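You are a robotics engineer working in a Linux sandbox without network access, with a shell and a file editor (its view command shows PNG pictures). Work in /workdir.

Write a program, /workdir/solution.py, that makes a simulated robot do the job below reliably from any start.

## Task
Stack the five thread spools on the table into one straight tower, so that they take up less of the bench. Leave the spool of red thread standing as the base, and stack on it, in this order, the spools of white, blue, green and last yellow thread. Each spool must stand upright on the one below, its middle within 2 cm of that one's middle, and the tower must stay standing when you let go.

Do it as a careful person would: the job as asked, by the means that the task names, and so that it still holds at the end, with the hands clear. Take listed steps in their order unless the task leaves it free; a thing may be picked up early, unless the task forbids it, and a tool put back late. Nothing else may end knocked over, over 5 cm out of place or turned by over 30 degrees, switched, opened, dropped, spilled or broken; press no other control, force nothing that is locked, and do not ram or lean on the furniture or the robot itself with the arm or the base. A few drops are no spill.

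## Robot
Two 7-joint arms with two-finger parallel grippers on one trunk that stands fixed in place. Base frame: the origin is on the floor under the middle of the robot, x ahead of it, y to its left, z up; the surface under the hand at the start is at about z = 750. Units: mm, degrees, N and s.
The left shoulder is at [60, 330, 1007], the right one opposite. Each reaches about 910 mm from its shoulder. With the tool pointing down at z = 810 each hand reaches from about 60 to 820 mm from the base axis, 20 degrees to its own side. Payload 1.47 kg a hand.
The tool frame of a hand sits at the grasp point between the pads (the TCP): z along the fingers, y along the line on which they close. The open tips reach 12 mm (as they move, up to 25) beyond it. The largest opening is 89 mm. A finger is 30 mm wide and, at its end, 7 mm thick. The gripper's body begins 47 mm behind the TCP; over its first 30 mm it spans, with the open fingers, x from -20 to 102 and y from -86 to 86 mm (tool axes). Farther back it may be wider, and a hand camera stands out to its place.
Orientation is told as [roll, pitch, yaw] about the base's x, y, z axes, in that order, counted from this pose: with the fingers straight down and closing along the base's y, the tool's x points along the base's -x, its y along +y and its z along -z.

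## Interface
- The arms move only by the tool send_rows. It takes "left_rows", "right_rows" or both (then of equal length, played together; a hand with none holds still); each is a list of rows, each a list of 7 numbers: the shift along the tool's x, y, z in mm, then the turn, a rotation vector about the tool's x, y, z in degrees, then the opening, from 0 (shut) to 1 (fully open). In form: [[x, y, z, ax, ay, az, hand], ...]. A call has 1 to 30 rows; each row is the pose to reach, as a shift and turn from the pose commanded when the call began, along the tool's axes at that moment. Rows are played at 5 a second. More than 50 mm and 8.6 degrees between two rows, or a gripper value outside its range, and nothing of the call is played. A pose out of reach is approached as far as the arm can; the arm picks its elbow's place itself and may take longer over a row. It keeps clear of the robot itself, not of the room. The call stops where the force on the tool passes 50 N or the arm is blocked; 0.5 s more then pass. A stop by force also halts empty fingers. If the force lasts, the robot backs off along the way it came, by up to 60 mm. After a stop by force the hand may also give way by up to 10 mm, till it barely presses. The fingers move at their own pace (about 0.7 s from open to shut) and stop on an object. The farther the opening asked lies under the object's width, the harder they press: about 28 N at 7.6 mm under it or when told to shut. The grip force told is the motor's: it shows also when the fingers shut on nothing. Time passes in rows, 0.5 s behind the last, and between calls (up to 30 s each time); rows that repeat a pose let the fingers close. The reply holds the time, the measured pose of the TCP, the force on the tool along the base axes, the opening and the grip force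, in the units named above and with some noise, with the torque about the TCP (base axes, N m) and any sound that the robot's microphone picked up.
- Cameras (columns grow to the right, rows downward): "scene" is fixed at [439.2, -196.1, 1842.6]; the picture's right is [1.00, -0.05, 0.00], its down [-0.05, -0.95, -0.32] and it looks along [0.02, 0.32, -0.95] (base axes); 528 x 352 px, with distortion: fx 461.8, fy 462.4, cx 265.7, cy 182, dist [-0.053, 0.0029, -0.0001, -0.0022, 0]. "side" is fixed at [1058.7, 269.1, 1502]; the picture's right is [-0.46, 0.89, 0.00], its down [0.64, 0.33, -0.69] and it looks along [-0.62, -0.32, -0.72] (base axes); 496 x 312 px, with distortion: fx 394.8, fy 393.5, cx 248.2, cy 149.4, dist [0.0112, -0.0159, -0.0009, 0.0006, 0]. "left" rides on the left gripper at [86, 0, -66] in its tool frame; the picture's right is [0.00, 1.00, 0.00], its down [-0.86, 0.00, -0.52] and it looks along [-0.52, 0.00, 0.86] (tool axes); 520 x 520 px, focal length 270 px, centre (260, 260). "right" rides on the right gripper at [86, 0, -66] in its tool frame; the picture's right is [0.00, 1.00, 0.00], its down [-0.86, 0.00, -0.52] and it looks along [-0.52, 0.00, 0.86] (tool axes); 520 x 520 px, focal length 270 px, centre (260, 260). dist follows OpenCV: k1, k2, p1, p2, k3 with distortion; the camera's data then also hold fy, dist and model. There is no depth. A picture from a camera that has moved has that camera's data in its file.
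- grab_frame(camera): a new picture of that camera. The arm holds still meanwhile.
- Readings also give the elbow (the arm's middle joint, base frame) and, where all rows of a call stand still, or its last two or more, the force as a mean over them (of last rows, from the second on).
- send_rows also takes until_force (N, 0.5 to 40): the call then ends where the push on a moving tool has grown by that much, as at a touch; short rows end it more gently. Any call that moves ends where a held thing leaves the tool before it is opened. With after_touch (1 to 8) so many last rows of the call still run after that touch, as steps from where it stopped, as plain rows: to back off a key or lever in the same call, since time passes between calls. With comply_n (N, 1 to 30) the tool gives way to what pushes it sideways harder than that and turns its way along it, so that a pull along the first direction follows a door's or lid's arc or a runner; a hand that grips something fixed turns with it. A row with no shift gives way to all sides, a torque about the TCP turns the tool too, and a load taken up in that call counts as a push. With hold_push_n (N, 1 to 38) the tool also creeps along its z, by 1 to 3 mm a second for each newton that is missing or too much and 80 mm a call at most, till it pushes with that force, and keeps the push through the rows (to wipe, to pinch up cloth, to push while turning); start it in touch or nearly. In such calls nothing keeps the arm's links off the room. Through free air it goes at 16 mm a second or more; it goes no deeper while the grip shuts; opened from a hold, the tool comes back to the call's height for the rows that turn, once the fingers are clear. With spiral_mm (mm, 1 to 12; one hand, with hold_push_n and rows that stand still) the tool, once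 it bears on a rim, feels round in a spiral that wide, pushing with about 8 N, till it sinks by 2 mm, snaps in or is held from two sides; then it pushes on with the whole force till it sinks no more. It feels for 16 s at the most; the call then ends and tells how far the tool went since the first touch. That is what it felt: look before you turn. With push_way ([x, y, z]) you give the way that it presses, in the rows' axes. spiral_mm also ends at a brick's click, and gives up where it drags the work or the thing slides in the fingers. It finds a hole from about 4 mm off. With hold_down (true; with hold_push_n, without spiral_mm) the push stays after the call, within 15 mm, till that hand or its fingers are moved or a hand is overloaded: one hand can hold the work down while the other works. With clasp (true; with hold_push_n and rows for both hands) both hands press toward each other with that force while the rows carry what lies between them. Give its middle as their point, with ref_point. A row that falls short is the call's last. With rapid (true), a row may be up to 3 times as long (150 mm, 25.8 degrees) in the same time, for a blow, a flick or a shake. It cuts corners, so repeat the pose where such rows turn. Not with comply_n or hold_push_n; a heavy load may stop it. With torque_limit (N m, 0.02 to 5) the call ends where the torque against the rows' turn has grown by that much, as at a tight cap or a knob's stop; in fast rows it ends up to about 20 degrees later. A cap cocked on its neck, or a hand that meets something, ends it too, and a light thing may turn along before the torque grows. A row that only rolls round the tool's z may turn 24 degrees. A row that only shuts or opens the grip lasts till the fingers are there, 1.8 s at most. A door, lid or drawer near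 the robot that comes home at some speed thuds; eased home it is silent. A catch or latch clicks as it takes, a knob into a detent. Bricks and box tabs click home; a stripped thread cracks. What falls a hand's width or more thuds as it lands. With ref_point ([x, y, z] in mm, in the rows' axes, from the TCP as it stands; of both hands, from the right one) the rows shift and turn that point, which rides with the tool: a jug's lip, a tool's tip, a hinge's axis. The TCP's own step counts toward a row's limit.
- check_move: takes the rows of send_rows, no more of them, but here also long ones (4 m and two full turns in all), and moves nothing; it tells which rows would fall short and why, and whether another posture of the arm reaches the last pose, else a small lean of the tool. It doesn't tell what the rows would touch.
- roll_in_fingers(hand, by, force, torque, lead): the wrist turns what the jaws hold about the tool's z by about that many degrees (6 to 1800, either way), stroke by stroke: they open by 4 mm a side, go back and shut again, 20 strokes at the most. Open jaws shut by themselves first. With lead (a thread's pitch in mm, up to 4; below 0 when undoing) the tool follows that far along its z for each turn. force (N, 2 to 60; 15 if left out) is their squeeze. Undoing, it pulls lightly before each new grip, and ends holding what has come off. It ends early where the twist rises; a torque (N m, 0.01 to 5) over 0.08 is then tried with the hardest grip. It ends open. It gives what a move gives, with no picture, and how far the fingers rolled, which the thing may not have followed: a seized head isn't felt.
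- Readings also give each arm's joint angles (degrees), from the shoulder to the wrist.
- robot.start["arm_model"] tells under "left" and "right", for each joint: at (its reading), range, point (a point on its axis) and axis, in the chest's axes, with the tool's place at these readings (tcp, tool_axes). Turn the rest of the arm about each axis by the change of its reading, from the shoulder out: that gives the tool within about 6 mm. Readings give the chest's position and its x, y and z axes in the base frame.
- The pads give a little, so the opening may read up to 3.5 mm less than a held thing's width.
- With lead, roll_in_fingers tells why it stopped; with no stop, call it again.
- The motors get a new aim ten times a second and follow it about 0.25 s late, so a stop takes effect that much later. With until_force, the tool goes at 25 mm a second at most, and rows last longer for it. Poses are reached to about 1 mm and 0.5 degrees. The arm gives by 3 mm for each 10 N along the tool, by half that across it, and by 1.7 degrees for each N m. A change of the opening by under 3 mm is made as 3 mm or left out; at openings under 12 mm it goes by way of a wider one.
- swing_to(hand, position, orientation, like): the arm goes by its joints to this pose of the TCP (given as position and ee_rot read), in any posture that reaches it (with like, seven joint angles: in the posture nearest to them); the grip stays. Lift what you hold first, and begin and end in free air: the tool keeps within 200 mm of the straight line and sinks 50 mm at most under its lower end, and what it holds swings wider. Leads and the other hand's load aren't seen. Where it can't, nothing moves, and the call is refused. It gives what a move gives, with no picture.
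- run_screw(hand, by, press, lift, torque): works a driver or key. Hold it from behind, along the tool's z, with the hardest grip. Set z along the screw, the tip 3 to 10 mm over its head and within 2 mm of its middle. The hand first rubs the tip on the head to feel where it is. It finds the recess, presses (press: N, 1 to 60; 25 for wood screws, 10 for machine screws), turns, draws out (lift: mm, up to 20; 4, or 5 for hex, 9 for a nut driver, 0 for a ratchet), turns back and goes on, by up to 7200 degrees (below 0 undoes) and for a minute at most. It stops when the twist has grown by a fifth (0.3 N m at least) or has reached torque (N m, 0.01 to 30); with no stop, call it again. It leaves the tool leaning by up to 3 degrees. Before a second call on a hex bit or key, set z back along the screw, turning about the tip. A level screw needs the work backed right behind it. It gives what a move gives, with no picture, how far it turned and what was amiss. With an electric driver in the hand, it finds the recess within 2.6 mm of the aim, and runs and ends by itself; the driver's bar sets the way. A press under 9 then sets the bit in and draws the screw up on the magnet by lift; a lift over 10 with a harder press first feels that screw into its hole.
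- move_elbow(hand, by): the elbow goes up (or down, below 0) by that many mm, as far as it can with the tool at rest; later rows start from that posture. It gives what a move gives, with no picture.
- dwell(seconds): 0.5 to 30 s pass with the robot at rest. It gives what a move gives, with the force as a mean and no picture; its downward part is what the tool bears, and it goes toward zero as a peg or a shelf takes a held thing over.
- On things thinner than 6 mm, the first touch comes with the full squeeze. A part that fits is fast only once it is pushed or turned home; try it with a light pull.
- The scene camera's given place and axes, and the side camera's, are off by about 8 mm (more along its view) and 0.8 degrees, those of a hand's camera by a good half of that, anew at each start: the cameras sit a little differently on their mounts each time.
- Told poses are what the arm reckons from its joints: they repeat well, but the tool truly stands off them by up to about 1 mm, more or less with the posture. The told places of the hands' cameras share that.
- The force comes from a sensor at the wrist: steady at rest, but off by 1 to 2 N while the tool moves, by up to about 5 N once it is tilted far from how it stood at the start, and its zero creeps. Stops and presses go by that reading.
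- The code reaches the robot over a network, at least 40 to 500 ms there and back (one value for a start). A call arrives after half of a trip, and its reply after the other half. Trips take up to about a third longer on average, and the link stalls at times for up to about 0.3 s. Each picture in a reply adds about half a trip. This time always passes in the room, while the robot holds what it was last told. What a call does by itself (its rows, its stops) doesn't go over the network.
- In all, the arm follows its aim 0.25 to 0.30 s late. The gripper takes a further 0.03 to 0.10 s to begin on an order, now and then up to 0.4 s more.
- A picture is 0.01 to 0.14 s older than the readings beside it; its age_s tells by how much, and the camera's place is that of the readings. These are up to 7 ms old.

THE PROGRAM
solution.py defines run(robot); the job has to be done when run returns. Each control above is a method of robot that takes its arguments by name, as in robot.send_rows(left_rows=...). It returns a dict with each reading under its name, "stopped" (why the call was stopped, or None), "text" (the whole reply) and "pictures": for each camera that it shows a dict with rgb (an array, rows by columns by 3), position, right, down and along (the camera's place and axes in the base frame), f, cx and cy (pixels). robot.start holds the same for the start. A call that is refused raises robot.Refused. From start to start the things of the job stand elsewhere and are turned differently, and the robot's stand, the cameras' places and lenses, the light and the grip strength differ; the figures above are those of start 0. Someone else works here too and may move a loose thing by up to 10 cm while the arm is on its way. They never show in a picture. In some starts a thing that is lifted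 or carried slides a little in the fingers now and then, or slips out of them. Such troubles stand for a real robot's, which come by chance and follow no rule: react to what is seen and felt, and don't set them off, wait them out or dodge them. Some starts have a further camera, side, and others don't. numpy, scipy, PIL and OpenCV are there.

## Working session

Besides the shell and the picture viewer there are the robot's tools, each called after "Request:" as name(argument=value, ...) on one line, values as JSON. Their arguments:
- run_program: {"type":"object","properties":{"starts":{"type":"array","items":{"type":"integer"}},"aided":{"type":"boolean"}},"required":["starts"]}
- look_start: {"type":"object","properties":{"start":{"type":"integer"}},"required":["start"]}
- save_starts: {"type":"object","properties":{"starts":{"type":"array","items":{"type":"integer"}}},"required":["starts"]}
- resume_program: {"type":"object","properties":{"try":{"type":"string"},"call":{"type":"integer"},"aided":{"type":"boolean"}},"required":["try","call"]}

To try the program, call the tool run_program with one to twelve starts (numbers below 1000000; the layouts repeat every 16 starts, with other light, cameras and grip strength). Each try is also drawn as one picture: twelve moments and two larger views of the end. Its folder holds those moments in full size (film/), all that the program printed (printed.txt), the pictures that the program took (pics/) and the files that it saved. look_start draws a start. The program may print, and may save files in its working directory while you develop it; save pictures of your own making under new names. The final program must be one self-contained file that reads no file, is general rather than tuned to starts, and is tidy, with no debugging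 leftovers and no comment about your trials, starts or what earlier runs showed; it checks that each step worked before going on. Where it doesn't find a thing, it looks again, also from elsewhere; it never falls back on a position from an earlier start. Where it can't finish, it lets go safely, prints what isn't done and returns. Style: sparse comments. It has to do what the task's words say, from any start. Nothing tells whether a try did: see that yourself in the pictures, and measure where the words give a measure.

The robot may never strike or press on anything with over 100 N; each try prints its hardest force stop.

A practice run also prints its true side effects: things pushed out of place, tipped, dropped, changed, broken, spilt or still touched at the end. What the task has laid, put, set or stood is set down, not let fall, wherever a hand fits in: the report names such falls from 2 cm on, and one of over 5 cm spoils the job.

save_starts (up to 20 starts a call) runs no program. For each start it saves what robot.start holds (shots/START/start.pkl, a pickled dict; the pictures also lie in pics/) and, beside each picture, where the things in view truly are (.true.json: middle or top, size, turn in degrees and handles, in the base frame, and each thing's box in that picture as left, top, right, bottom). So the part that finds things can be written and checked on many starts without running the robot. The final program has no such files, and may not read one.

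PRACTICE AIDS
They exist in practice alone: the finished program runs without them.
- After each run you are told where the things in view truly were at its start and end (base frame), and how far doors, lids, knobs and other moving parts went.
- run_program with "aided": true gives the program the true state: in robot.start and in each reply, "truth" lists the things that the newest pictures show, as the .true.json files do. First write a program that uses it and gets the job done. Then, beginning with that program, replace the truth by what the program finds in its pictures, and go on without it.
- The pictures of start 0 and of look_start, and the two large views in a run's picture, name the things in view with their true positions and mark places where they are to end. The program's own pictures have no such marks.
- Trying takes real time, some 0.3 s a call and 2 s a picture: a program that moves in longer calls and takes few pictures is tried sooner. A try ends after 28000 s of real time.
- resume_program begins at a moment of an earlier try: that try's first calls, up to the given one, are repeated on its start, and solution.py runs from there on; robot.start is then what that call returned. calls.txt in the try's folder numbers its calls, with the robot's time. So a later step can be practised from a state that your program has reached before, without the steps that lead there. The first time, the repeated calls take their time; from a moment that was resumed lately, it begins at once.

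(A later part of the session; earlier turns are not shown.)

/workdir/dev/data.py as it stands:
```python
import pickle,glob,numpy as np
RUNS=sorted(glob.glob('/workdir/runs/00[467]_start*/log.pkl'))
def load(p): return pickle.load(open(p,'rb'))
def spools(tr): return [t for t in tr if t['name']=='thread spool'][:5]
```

View /workdir/pics/a.png

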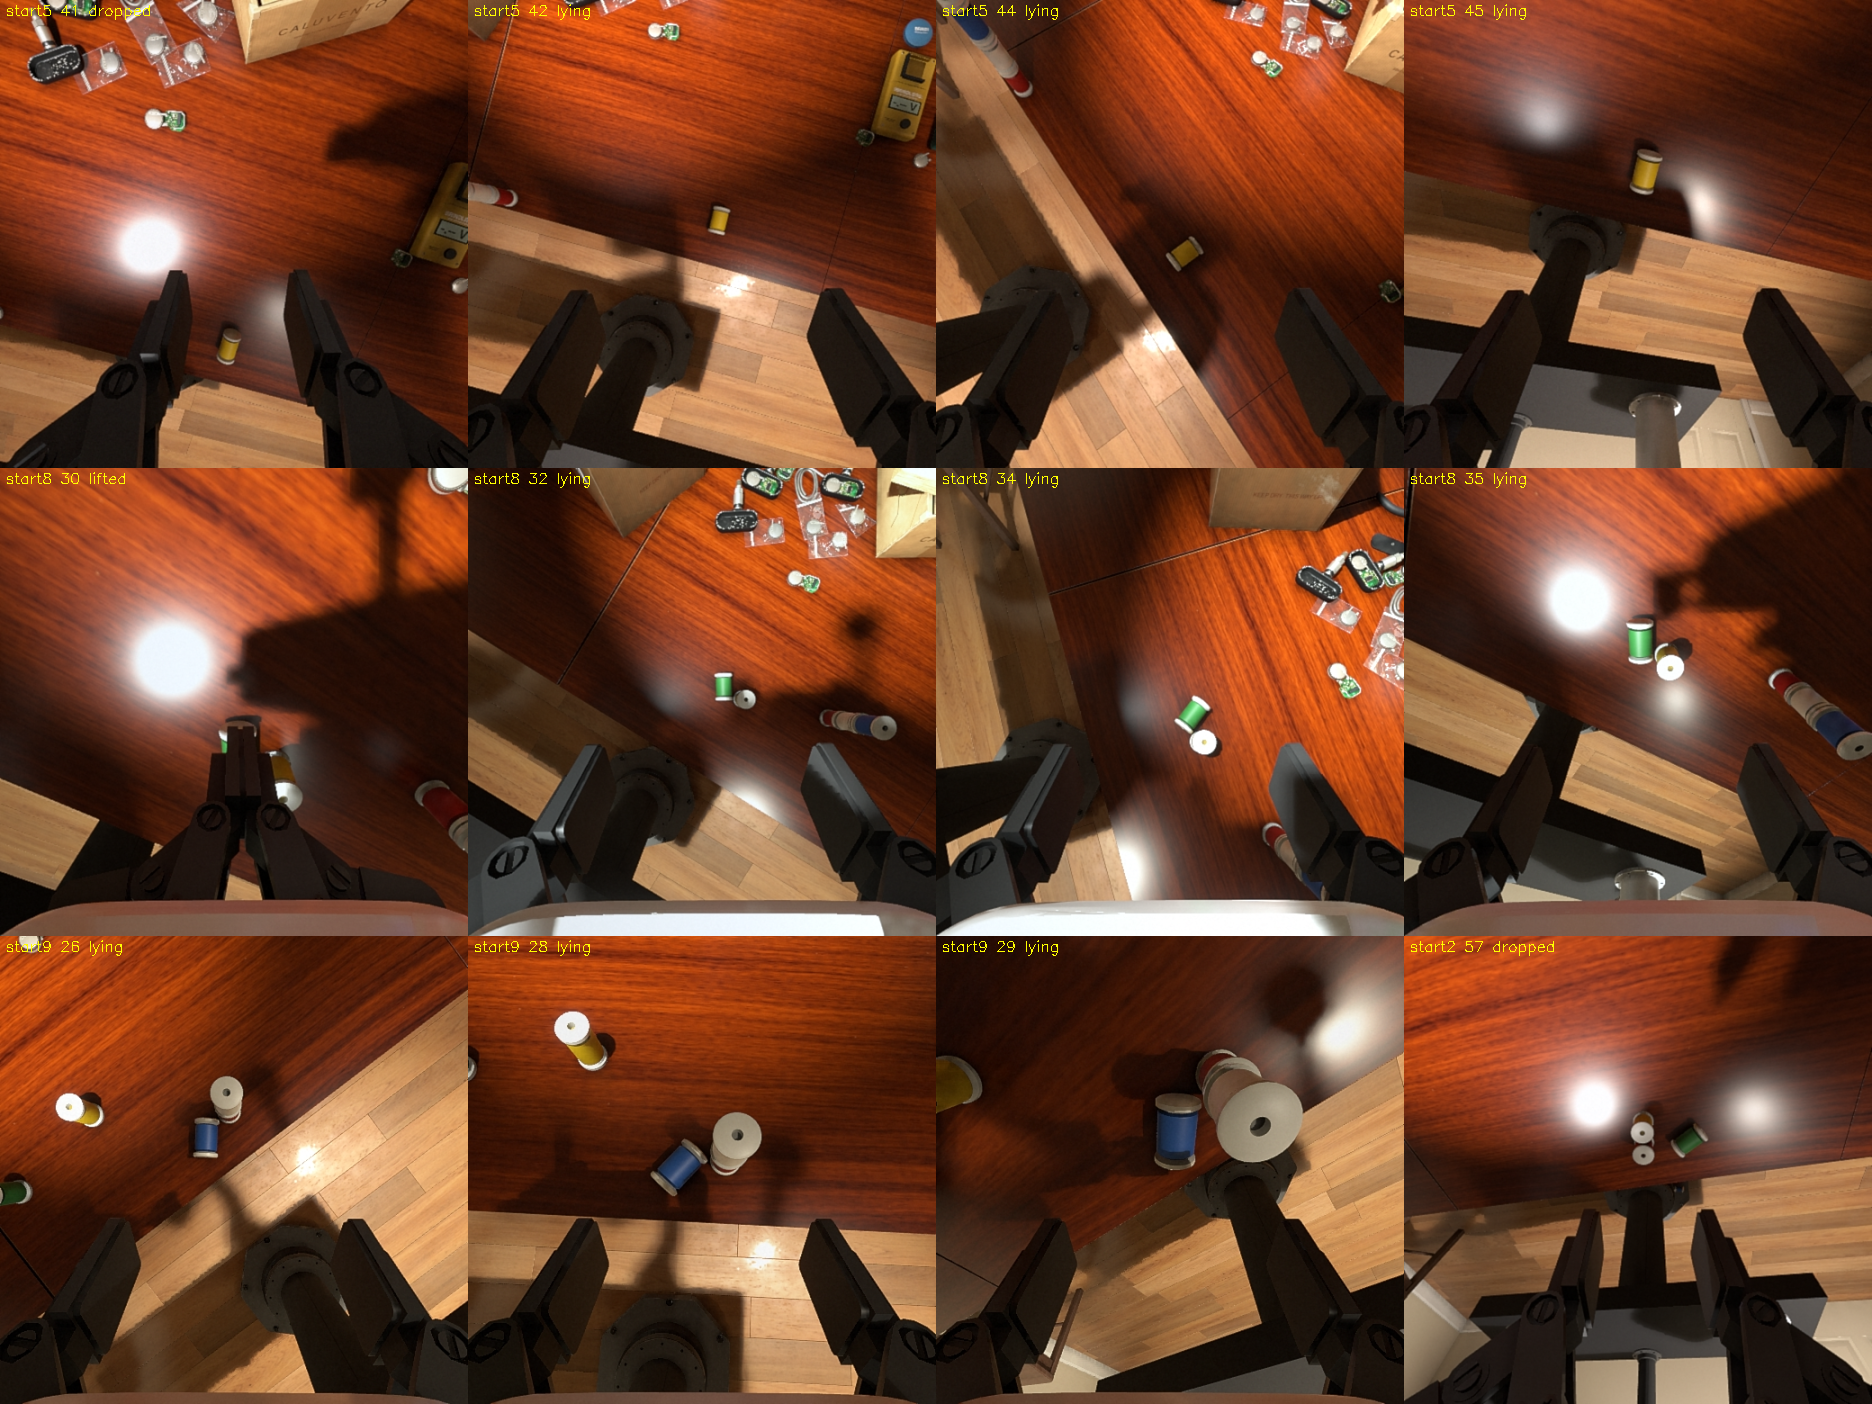

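View /workdir/pics/b.png

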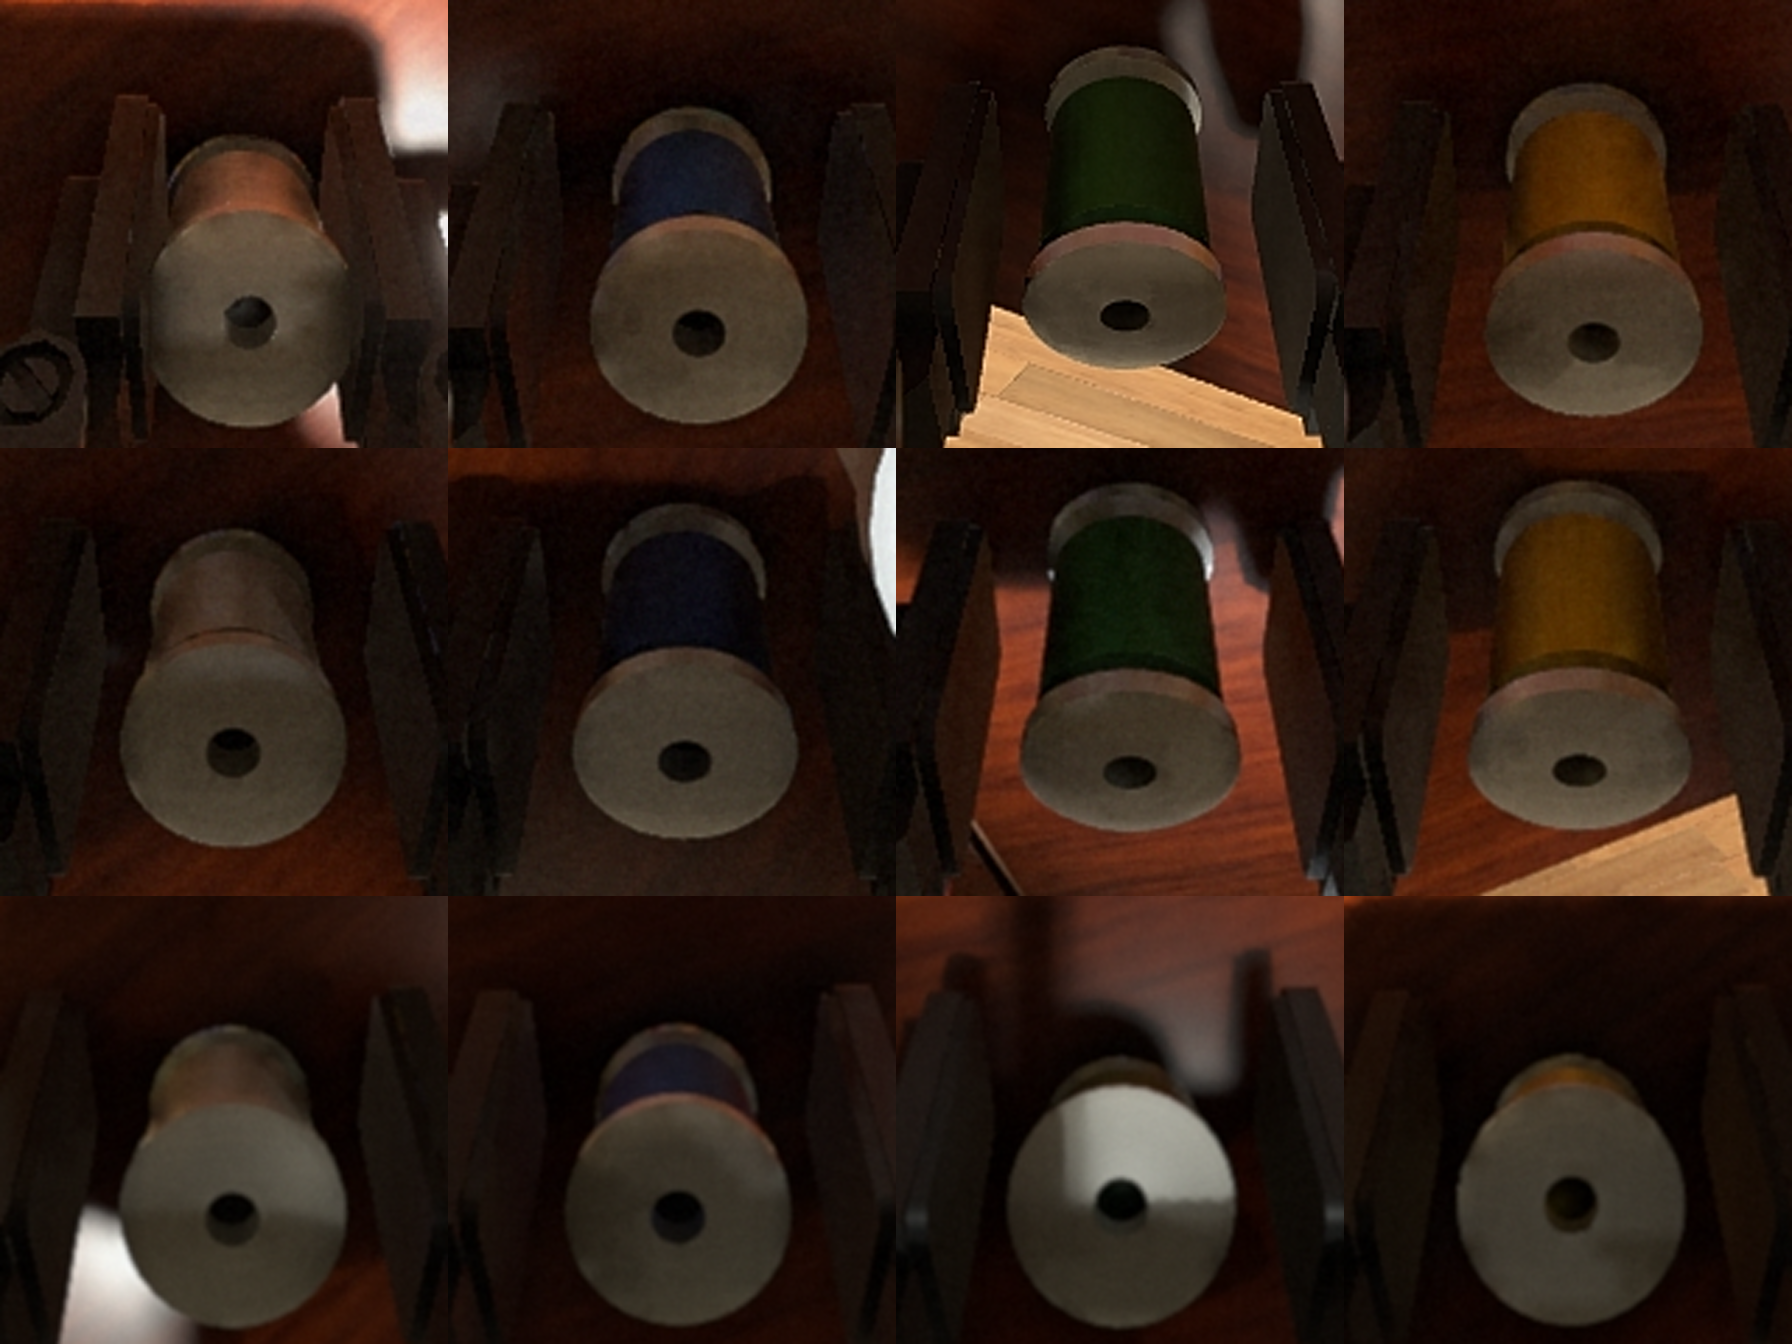

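```bash
cd /workdir; cat > dev/per.py <<'E'
import cv2, numpy as np
from scipy.spatial.transform import Rotation
from scipy.optimize import least_squares
TABLE=750.; RADIUS,HEIGHT,RIM,THREAD,HOLE=14.,43.,3.5,12.3,3.2
UP=np.array([0,0,1.])
EPS=.06; OFF=10; SIG=.8
def unit(v): return v/(np.linalg.norm(v,axis=-1,keepdims=True)+1e-9)
def facing(centre,axis,eye):
    d=eye-centre
    a=axis if d@axis>0 else -axis
    u=unit(d-(d@a)*a+[1e-3,2e-3,3e-3]); 
    return np.array([u,np.cross(a,u),a]),np.array([d@u,0,d@a])
def unhidden(p,eye):
    if eye[2]<=HEIGHT/2: return np.ones(len(p),bool)
    t=(HEIGHT/2-RIM-p[:,2:])/(eye[2]-p[:,2:])
    return (t[:,0]<1e-6)|(np.linalg.norm((p+t*(eye-p))[:,:2],axis=1)>RADIUS+.5)
def outline(centre,axis,eye):
    frame,e=facing(centre,axis,eye)
    end=HEIGHT/2; pts=[]; tan=[]; kind=[]
    def arc(r,h,n,whole,k):
        a=(np.arange(n)+.5)*2*np.pi/n
        if not whole: a=a[np.cos(a)*e[0]>r]
        pts.append(np.c_[r*np.cos(a),r*np.sin(a),np.full(len(a),h)]); tan.append(np.c_[-np.sin(a),np.cos(a),0*a]); kind.extend([k]*len(a))
    face=e[2]-end>.2*e[0]
    arc(RADIUS,end,48,face,0)
    if face: arc(HOLE,end,16,True,1)
    if e[0]>.5*e[2]: arc(RADIUS,end-RIM,36,False,2)
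    arc(RADIUS,-end,36,False,3)
    arc(THREAD,RIM-end,24,False,4)
    if e[0]>THREAD:
        x=THREAD**2/e[0]; y=np.sqrt(THREAD**2-x*x); n=int(14*e[0]/np.linalg.norm(e))+1
        for s in(1,-1):
            pts.append(np.c_[np.full(n,x),np.full(n,s*y),np.linspace(6-end,end-6,n)]); tan.append(np.tile(UP,(n,1))); kind.extend([5]*n)
    p=np.vstack(pts); t=np.vstack(tan); keep=unhidden(p,e)
    return p[keep]@frame,t[keep]@frame,np.array(kind)[keep]
class View:
    def __init__(s,pic,mount):
        s.rgb=pic['rgb']; s.f=pic['f']; s.c=np.array([pic['cx'],pic['cy']]); s.mount=mount
        s.told=np.array(pic['position']); s.axes=np.array([pic[k] for k in('right','down','along')])
        L=cv2.GaussianBlur(np.log(s.rgb.astype(np.float32)+OFF),(0,0),SIG)
        g=cv2.Sobel(L,-1,1,0,scale=1/8)+1j*cv2.Sobel(L,-1,0,1,scale=1/8)
        e=(np.abs(g)**2).sum(2); F=(g*g).sum(2)
        a=F/(e+EPS**2); s.edges=np.dstack([a.real,a.imag]).astype(np.float32)
        a=F/(e+EPS**2)**.5; s.sharp=np.dstack([a.real,a.imag]).astype(np.float32)
    def frame(s,mount=None):
        m=s.mount if mount is None else mount
        return s.told+m[:3]@s.axes,Rotation.from_rotvec(m[3:],degrees=True).as_matrix()@s.axes
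    @property
    def eye(s): return s.frame()[0]
    def project(s,p,mount=None):
        e,R=s.frame(mount); q=((p-e)@R.T)
        return q[...,:2]/np.maximum(q[...,2:],1)*s.f+s.c
    def match(s,centre,axis,shifts,field=None,parts=False):
        p,t,k=outline(centre,axis,s.eye); p=p+centre
        d=s.project(p+.1*t)-s.project(p); a=2*np.arctan2(d[:,1],d[:,0]); w=-np.c_[np.cos(a),np.sin(a)].astype(np.float32)
        uv=s.project(p+shifts[:,None]).astype(np.float32)
        v=(cv2.remap(s.edges if field is None else field,uv,None,cv2.INTER_LINEAR)*w).sum(2)
        if parts: return v,k
        return v.mean(1)
    def ground(s,uv,z):
        e,R=s.frame(); d=np.r_[(uv-s.c)/s.f,1]@R
        return e+d*(z-e[2])/d[2]
def grid(r,step):
    a=np.arange(-r,r+step/2,step); x,y=np.meshgrid(a,a)
    return np.c_[x.ravel(),y.ravel(),np.zeros(x.size)]
def fit(v,c,axis,r,sharp=False):
    c=np.array(c,float)
    for k,(rr,st) in enumerate(((r,1.),(1.,.2))):
        g=grid(rr,st); sc=v.match(c,axis,g,v.sharp if sharp and k else None); c=c+g[sc.argmax()]
    return c,float(v.match(c,axis,np.zeros((1,3)))[0])
E
cat > dev/t1.py <<'E'
import sys; sys.path.insert(0,'/workdir/dev')
from data import *; from per import *
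import per,time
np.set_printoptions(precision=2,suppress=True,linewidth=200)
out={}
for p in RUNS:
    if p.split('/')[-2] in('006_start6','006_start9','004_start2','006_start5','006_start8'): continue
    L=load(p)['log']
    for side in('left','right'):
        m=np.zeros(6); V=[(l,View(l['pic'],m)) for l in L if l['side']==side and l['tag'] in('survey','high','pre','around','preplace','after')]
        for it,r in enumerate((12,4)):
            O=[]
            for l,v in V:
                S=spools(l['truth']); P=np.array([t['centre'] for t in S])
                for j,t in enumerate(S):
                    c=P[j].copy(); lv=round((c[2]-771)/43)
                    if abs(c[2]-771-43*lv)>2 or t['tilt']>5: continue
                    if any(np.hypot(*(q-c)[:2])<20 and q[2]>c[2]+20 for q in P): continue
                    if l['tag']=='preplace' and np.linalg.norm(c-l['pose'][:3])<30: continue
                    c[2]=771.5+43*lv; uv=v.project(c+21.5*UP)
                    if not(25<uv[0]<495 and 25<uv[1]<300 or abs(uv[0]-260)<30 and 25<uv[1]<420): continue
                    f,sc=fit(v,c,UP,r)
                    O.append((v,c+21.5*UP,v.project(f+21.5*UP),sc,l['tag'],f-c))
            G=[o for o in O if o[3]>.4]
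            res=lambda x:np.r_[np.concatenate([o[0].project(o[1],x)-o[2] for o in G]),x/[5,5,5,.5,.5,.5]*.5]
            m[:]=least_squares(res,m,loss='soft_l1').x
        e=np.array([o[5] for o in O]); sc=np.array([o[3] for o in O])
        print(p.split('/')[-2],side,m,'n',len(O),'err',np.percentile(np.hypot(e[:,0],e[:,1]),[50,90,100]),'score',np.percentile(sc,[0,10,50]))
        out[p,side]=m
pickle.dump(out,open('/workdir/dev/mounts.pkl','wb'))
E
time python3 dev/t1.py
```

```text
004_start0 left [-0.52 -0.85  1.04  0.04 -0.1   0.12] n 46 err [0.45 1.42 1.98] score [0.71 0.76 0.84]
004_start0 right [ 3.08  0.11 -2.81 -0.43  0.53 -0.05] n 8 err [0.6  1.08 1.28] score [0.76 0.78 0.82]
004_start1 left [ 2.7  -1.3   3.66 -0.05 -0.64 -0.01] n 40 err [0.62 1.23 1.84] score [0.71 0.74 0.85]
004_start1 right [-0.53 -0.42 -1.76  0.62  0.4  -0.15] n 21 err [0.6  1.26 1.61] score [0.66 0.75 0.84]
004_start3 left [-3.72  4.13 -6.08 -0.32 -0.23 -0.06] n 45 err [0.45 0.97 1.81] score [0.49 0.75 0.88]
004_start3 right [-0.26  2.77 -1.86 -0.63  0.06 -0.21] n 14 err [0.62 0.87 1.56] score [0.62 0.78 0.82]
006_start4 left [ 3.79  1.16  0.38  0.35 -0.02 -0.14] n 47 err [0.6  1.39 2.13] score [0.6  0.77 0.85]
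006_start4 right [ 6.57  2.53 -6.29  0.43 -0.42 -0.56] n 20 err [0.6  1.03 1.22] score [0.63 0.68 0.83]
006_start7 left [ 1.09  3.51  5.26  0.24 -0.06 -0.14] n 27 err [0.72 1.41 3.05] score [0.66 0.77 0.85]
006_start7 right [-1.77  0.87 -0.08 -0.04 -0.03  0.36] n 18 err [0.4  0.76 1.08] score [0.74 0.77 0.83]
007_start10 left [-4.49 -3.24 -4.   -0.28 -0.06  0.37] n 40 err [0.63 1.42 2.34] score [0.61 0.67 0.82]
007_start10 right [-1.58 -0.93 -8.12  0.1  -0.27 -0.19] n 27 err [0.63 1.04 1.61] score [0.65 0.69 0.84]
007_start11 left [ 6.22  2.68  7.11 -0.04  0.25  0.26] n 34 err [0.63 1.48 2.24] score [0.57 0.71 0.78]
007_start11 right [ 1.96  1.75 -3.6   0.4  -0.51  0.02] n 39 err [0.6  1.13 1.41] score [0.63 0.76 0.84]
007_start12 left [-0.23 -0.07 -0.65  0.15  0.27  0.32] n 46 err [0.68 1.24 1.84] score [0.44 0.73 0.86]
007_start12 right [ 0.62  1.67 -1.91  0.11  0.34 -0.17] n 10 err [0.45 0.73 0.85] score [0.83 0.83 0.87]
007_start13 left [ 1.16  0.41 12.37  0.15 -0.72  0.1 ] n 12 err [0.93 2.25 3.22] score [0.67 0.72 0.81]
007_start13 right [-1.52  0.63  5.68  0.15 -0.31 -0.12] n 37 err [0.6  1.18 1.41] score [0.51 0.68 0.76]
007_start14 left [-1.39 -2.13 -1.49  0.02 -0.19 -0.36] n 44 err [0.51 1.   1.52] score [0.57 0.68 0.83]
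007_start14 right [-1.49  1.38  4.52 -0.01 -0.05  0.05] n 13 err [0.45 0.88 1.13] score [0.76 0.78 0.83]
007_start15 left [-1.43  3.15 -2.93  0.18 -0.42  0.38] n 25 err [0.63 2.2  2.61] score [0.69 0.76 0.88]
007_start15 right [-0.72  0.58 -5.23  0.01 -0.17 -0.33] n 30 err [0.45 0.83 0.89] score [0.7  0.76 0.84]
007_start5 left [  4.2   -1.94 -12.01  -0.01   0.01   0.36] n 30 err [0.62 1.4  2.16] score [0.62 0.65 0.81]
007_start5 right [-2.05  1.37  8.   -0.22 -0.33 -0.61] n 27 err [0.6  1.53 2.42] score [0.65 0.73 0.85]
007_start8 left [  0.75   1.51 -11.    -0.34  -0.11   0.2 ] n 12 err [0.42 1.07 1.4 ] score [0.76 0.86 0.88]
007_start8 right [-2.56  3.49  0.33  0.57 -0.11 -0.19] n 50 err [0.45 1.22 2.86] score [0.69 0.74 0.82]
real	0m17.437s
user	0m16.521s
sys	0m0.816s
```

```bash
cd /workdir; cat > dev/t2.py <<'E'
import sys; sys.path.insert(0,'/workdir/dev')
from data import *; from per import *
import time
np.set_printoptions(precision=2,suppress=True,linewidth=200)
def scan(v,z,axes,step=2,least=.3):
    out=[]; g=grid(20,step)
    for x in np.arange(380,1001,40):
        for y in np.arange(-480,481,40):
            c=np.array([x,y,z],float); uv=v.project(c)
            if not(-10<uv[0]<530 and -10<uv[1]<490): continue
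            for a in axes:
                sc=v.match(c,a,g); k=sc.argmax()
                if sc[k]>least: out.append((sc[k],c+g[k],a))
    out.sort(key=lambda o:-o[0]); keep=[]
    for o in out:
        if all(np.linalg.norm(o[1]-k[1])>22 for k in keep): keep.append(o)
    return keep
if __name__=='__main__':
  T=[];F=[];ims=[]
  for p in RUNS:
    if p.split('/')[-2] in('006_start5','006_start8'): continue
    L=load(p)['log']
    for i,l in enumerate(L):
        if l['tag']!='survey': continue
        v=View(l['pic'],np.zeros(6)); P=np.array([t['centre'] for t in spools(l['truth'])])
        t0=time.time(); K=scan(v,771.5,[UP]); dt=time.time()-t0
        for sc,c,a in K:
            d=np.hypot(*(P-c)[:,:2].T).min(); c,sc=fit(v,c,UP,2)
            vv,k=v.match(c,a,np.zeros((1,3)),parts=True); pr=[vv[0][k==j].mean() if (k==j).any() else np.nan for j in range(6)]
            (T if d<18 else F).append((sc,d,*pr))
            if (d>=18 and sc>.45) or (d<18 and sc<.6):
                u=v.project(c).astype(int); im=cv2.copyMakeBorder(v.rgb,60,60,60,60,cv2.BORDER_CONSTANT)[u[1]+30:u[1]+90,u[0]+30:u[0]+90,::-1]
                if im.shape[:2]!=(60,60): continue
                im=cv2.resize(im,(120,120)); cv2.putText(im,f'{sc:.2f}',(2,14),0,.5,(0,255,0) if d<18 else (255,255,0),1); ims.append((d<18,sc,im))
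  T=np.array(T);F=np.array(F); print(dt,len(T),len(F))
  print(np.nanpercentile(T,[0,2,10,50,100],axis=0)); print(np.nanpercentile(F,[50,90,99,100],axis=0))
  ims=[i[2] for i in sorted(ims,key=lambda i:(-i[0],-i[1]))][:150]
  while len(ims)%15: ims.append(ims[0]*0)
  cv2.imwrite('/workdir/pics/a.png',np.vstack([np.hstack(ims[k:k+15]) for k in range(0,len(ims),15)]))
E
time python3 dev/t2.py
```

```text
1.0171844959259033 541 885
[[ 0.33  0.    0.09 -0.06  0.1   0.02 -0.07 -0.51]
 [ 0.44  1.    0.37 -0.    0.38  0.31  0.24 -0.09]
 [ 0.66  1.41  0.72  0.16  0.54  0.73  0.45  0.25]
 [ 0.85  5.    0.94  0.83  0.92  0.94  0.69  0.56]
 [ 0.98 17.03  0.99  0.96  0.99  0.99  0.95  0.95]]
[[  0.34 169.85   0.52   0.16   0.55   0.18   0.18   0.1 ]
 [  0.42 297.32   0.69   0.34   0.84   0.55   0.57   0.52]
 [  0.47 394.68   0.74   0.59   0.97   0.81   0.84   0.8 ]
 [  0.81 495.27   0.81   0.88   0.98   0.95   0.91   0.9 ]]Traceback (most recent call last):
  File "/workdir/dev/t2.py", line 37, in <module>
    ims=[i[2] for i in sorted(ims,key=lambda i:(-i[0],-i[1]))][:150]
                       ~~~~~~^^^^^^^^^^^^^^^^^^^^^^^^^^^^^^^^
  File "/workdir/dev/t2.py", line 37, in <lambda>
    ims=[i[2] for i in sorted(ims,key=lambda i:(-i[0],-i[1]))][:150]
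                                                ^^^^^
TypeError: The numpy boolean negative, the `-` operator, is not supported, use the `~` operator or the logical_not function instead.

real	2m7.960s
user	2m7.539s
sys	0m0.301s
```

View /workdir/pics/a.png

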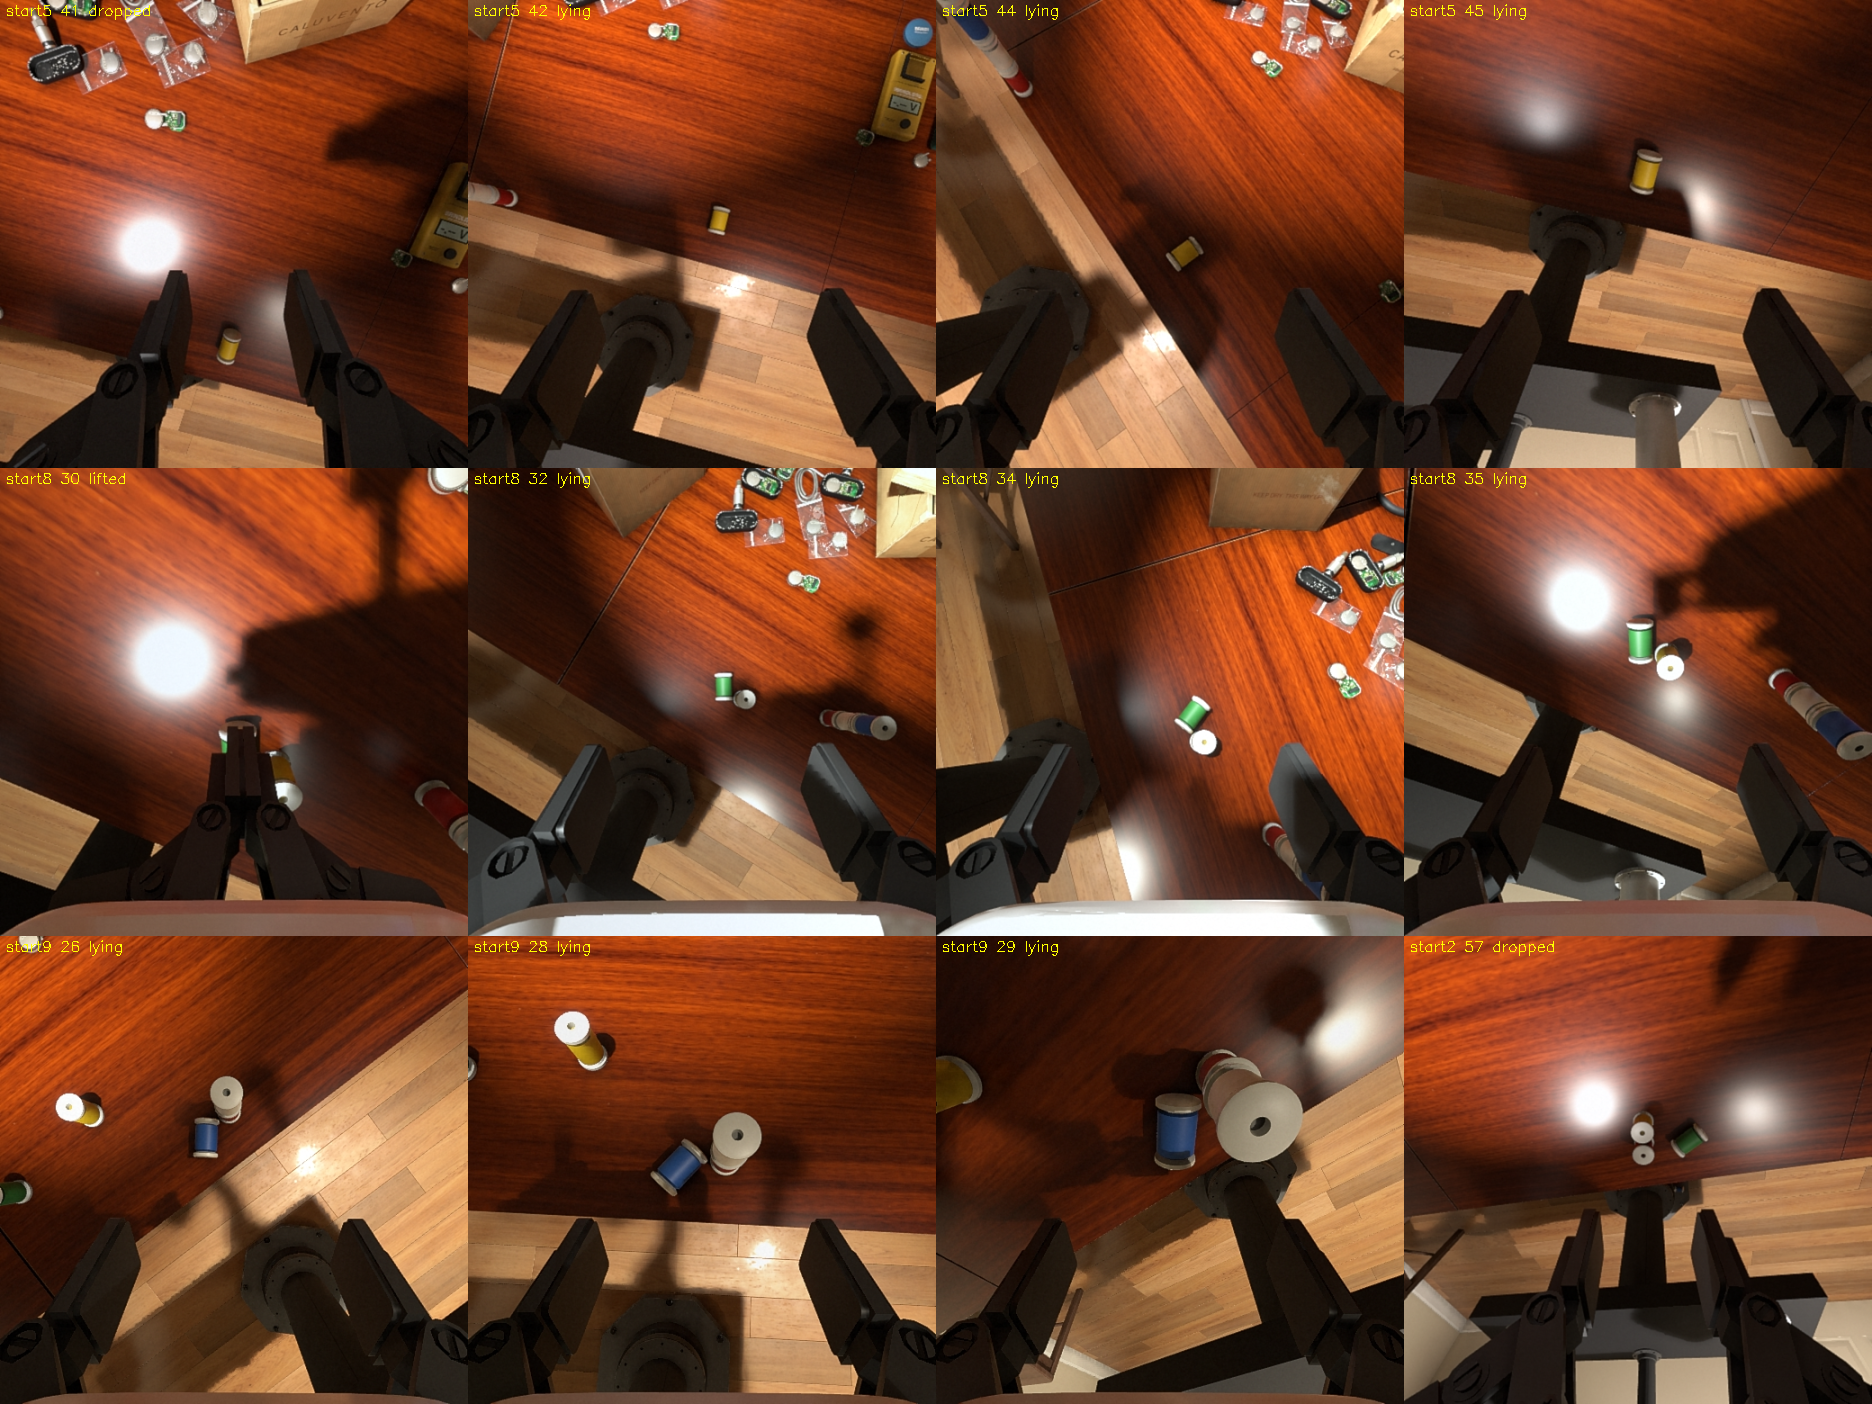

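```bash
cd /workdir; sed -i 's/(-i\[0\],-i\[1\])/(-int(i[0]),-i[1])/' dev/t2.py; time python3 dev/t2.py
```

```text
1.148061752319336 541 885
[[ 0.33  0.    0.09 -0.06  0.1   0.02 -0.07 -0.51]
 [ 0.44  1.    0.37 -0.    0.38  0.31  0.24 -0.09]
 [ 0.66  1.41  0.72  0.16  0.54  0.73  0.45  0.25]
 [ 0.85  5.    0.94  0.83  0.92  0.94  0.69  0.56]
 [ 0.98 17.03  0.99  0.96  0.99  0.99  0.95  0.95]]
[[  0.34 169.85   0.52   0.16   0.55   0.18   0.18   0.1 ]
 [  0.42 297.32   0.69   0.34   0.84   0.55   0.57   0.52]
 [  0.47 394.68   0.74   0.59   0.97   0.81   0.84   0.8 ]
 [  0.81 495.27   0.81   0.88   0.98   0.95   0.91   0.9 ]]
real	2m7.710s
user	2m7.284s
sys	0m0.398s
```

View /workdir/pics/a.png

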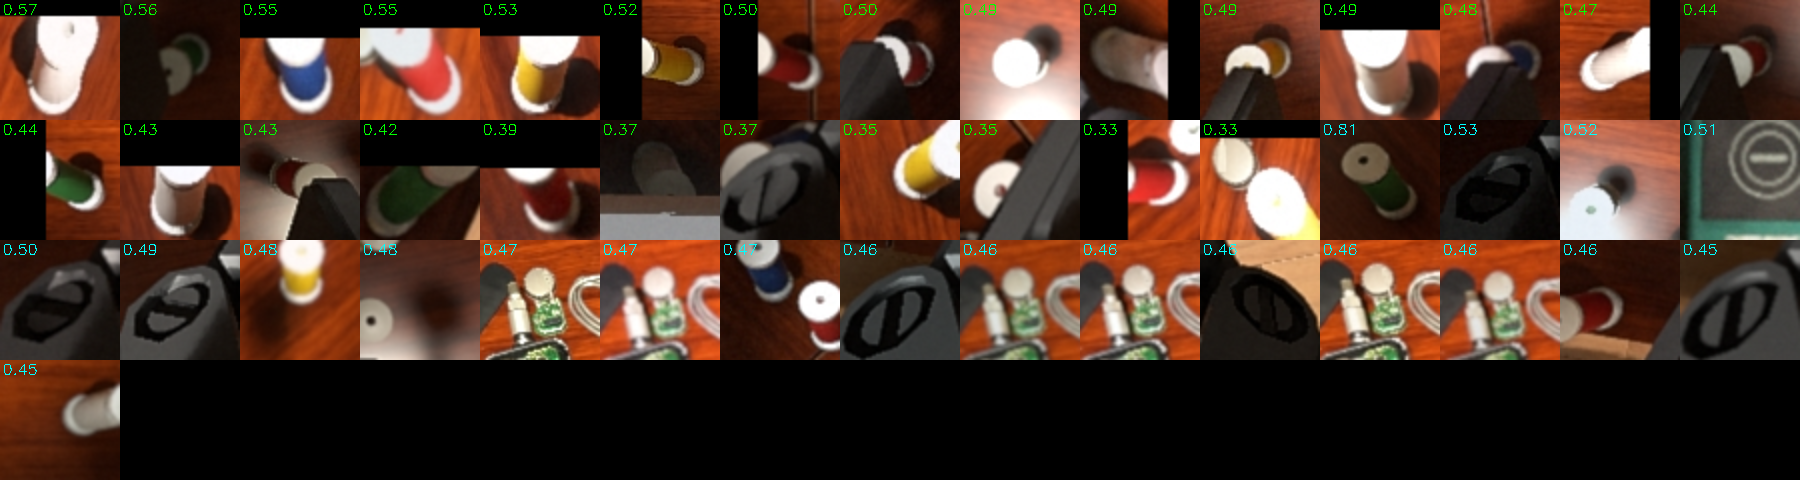

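```bash
cd /workdir; cat > dev/t3.py <<'E'
import sys; sys.path.insert(0,'/workdir/dev')
from data import *; from per import *
np.set_printoptions(precision=2,suppress=True,linewidth=200)
M=pickle.load(open('/workdir/dev/mounts.pkl','rb'))
def thread(v,c,axis):
    frame,e=facing(c,axis,v.eye)
    a,h=[g.ravel() for g in np.meshgrid(np.radians(np.linspace(-45,45,7)),np.linspace(-14,14,9))]
    p=np.c_[THREAD*np.cos(a),THREAD*np.sin(a),h]
    ok=unhidden(p+[0,0,3],e)
    if e[0]<.3*e[2] or ok.sum()<12: return None
    uv=v.project(c+p[ok]@frame).astype(np.float32)
    return np.median(cv2.remap(v.rgb,uv[None],None,cv2.INTER_LINEAR)[0],0),e[0]/e[2]
D=[]
for (p,side),m in M.items():
    for l in load(p)['log']:
        if l['side']!=side or l['tag'] not in('survey','high','pre','preplace','after','around','final'): continue
        v=View(l['pic'],m); S=spools(l['truth']); P=np.array([t['centre'] for t in S])
        for j,c in enumerate(P):
            if any(np.hypot(*(q-c)[:2])<20 and q[2]>c[2]+20 for q in P): continue
            uv=v.project(c)
            if not(10<uv[0]<510 and 10<uv[1]<450): continue
            f,sc=fit(v,c,UP,3)
            if sc<.58: continue
            r=thread(v,f,UP)
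            if r is not None: D.append((j,*r[0],r[1],l['tag']=='survey'))
D=np.array(D); np.save('/workdir/dev/col.npy',D)
im=np.full((900,1400,3),40,np.uint8)
C=[(255,255,255),(0,0,255),(255,120,0),(0,255,0),(0,255,255)]
for d in D:
    r,g,b=np.log(d[1:4]+8); x=r-g; y=g-b
    cv2.circle(im,(int(600+x*300),int(550-y*250)),3 if d[5] else 2,C[int(d[0])],-1 if d[5] else 1)
for k in np.arange(-2,2.6,.5):
    cv2.line(im,(int(600+k*300),0),(int(600+k*300),900),(80,80,80)); cv2.line(im,(0,int(550-k*250)),(1400,int(550-k*250)),(80,80,80))
    cv2.putText(im,str(k),(int(600+k*300),890),0,.5,(200,200,200)); cv2.putText(im,str(k),(5,int(550-k*250)),0,.5,(200,200,200))
cv2.imwrite('/workdir/pics/a.png',im); print(len(D))
E
time python3 dev/t3.py
```

```text
675
real	0m13.942s
user	0m13.275s
sys	0m0.737s
```

View /workdir/pics/a.png

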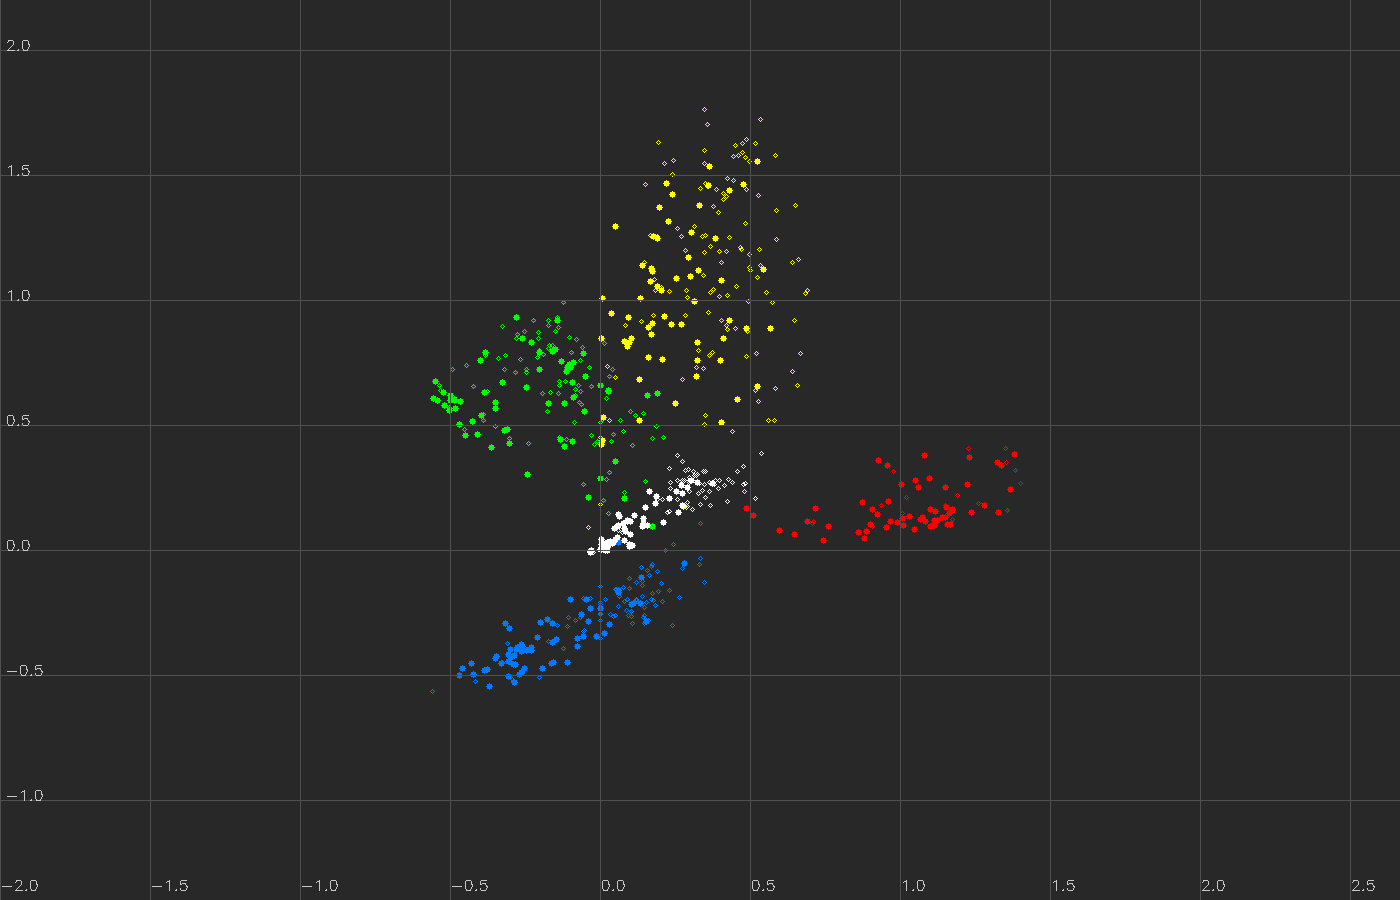

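```bash
cd /workdir; cat > dev/t4.py <<'E'
import numpy as np,cv2
D=np.load('/workdir/dev/col.npy')
C=[(255,255,255),(0,0,255),(255,120,0),(0,255,0),(0,255,255)]
ims=[]
for lo,hi,mode in((.3,.45,0),(.45,.6,0),(.6,9,0),(.3,.45,1),(.45,.6,1),(.6,9,1)):
    im=np.full((550,600,3),40,np.uint8)
    for k in np.arange(-2,2.6,.5):
        cv2.line(im,(int(200+k*250),0),(int(200+k*250),900),(80,80,80)); cv2.line(im,(0,int(400-k*220)),(1400,int(400-k*220)),(80,80,80))
    for d in D[(D[:,4]>=lo)&(D[:,4]<hi)]:
        r,g,b=np.log(d[1:4]+8); x=r-g; y=g-b if mode==0 else (g-3.5)*.7
        cv2.circle(im,(int(200+x*250),int(400-y*220)),3 if d[5] else 2,C[int(d[0])],-1 if d[5] else 1)
    cv2.putText(im,f'{lo}-{hi} {mode}',(5,15),0,.5,(200,200,200)); ims.append(im)
cv2.imwrite('/workdir/pics/a.png',np.vstack([np.hstack(ims[:3]),np.hstack(ims[3:])]))
E
python3 dev/t4.py
```

```text
(no output)
```

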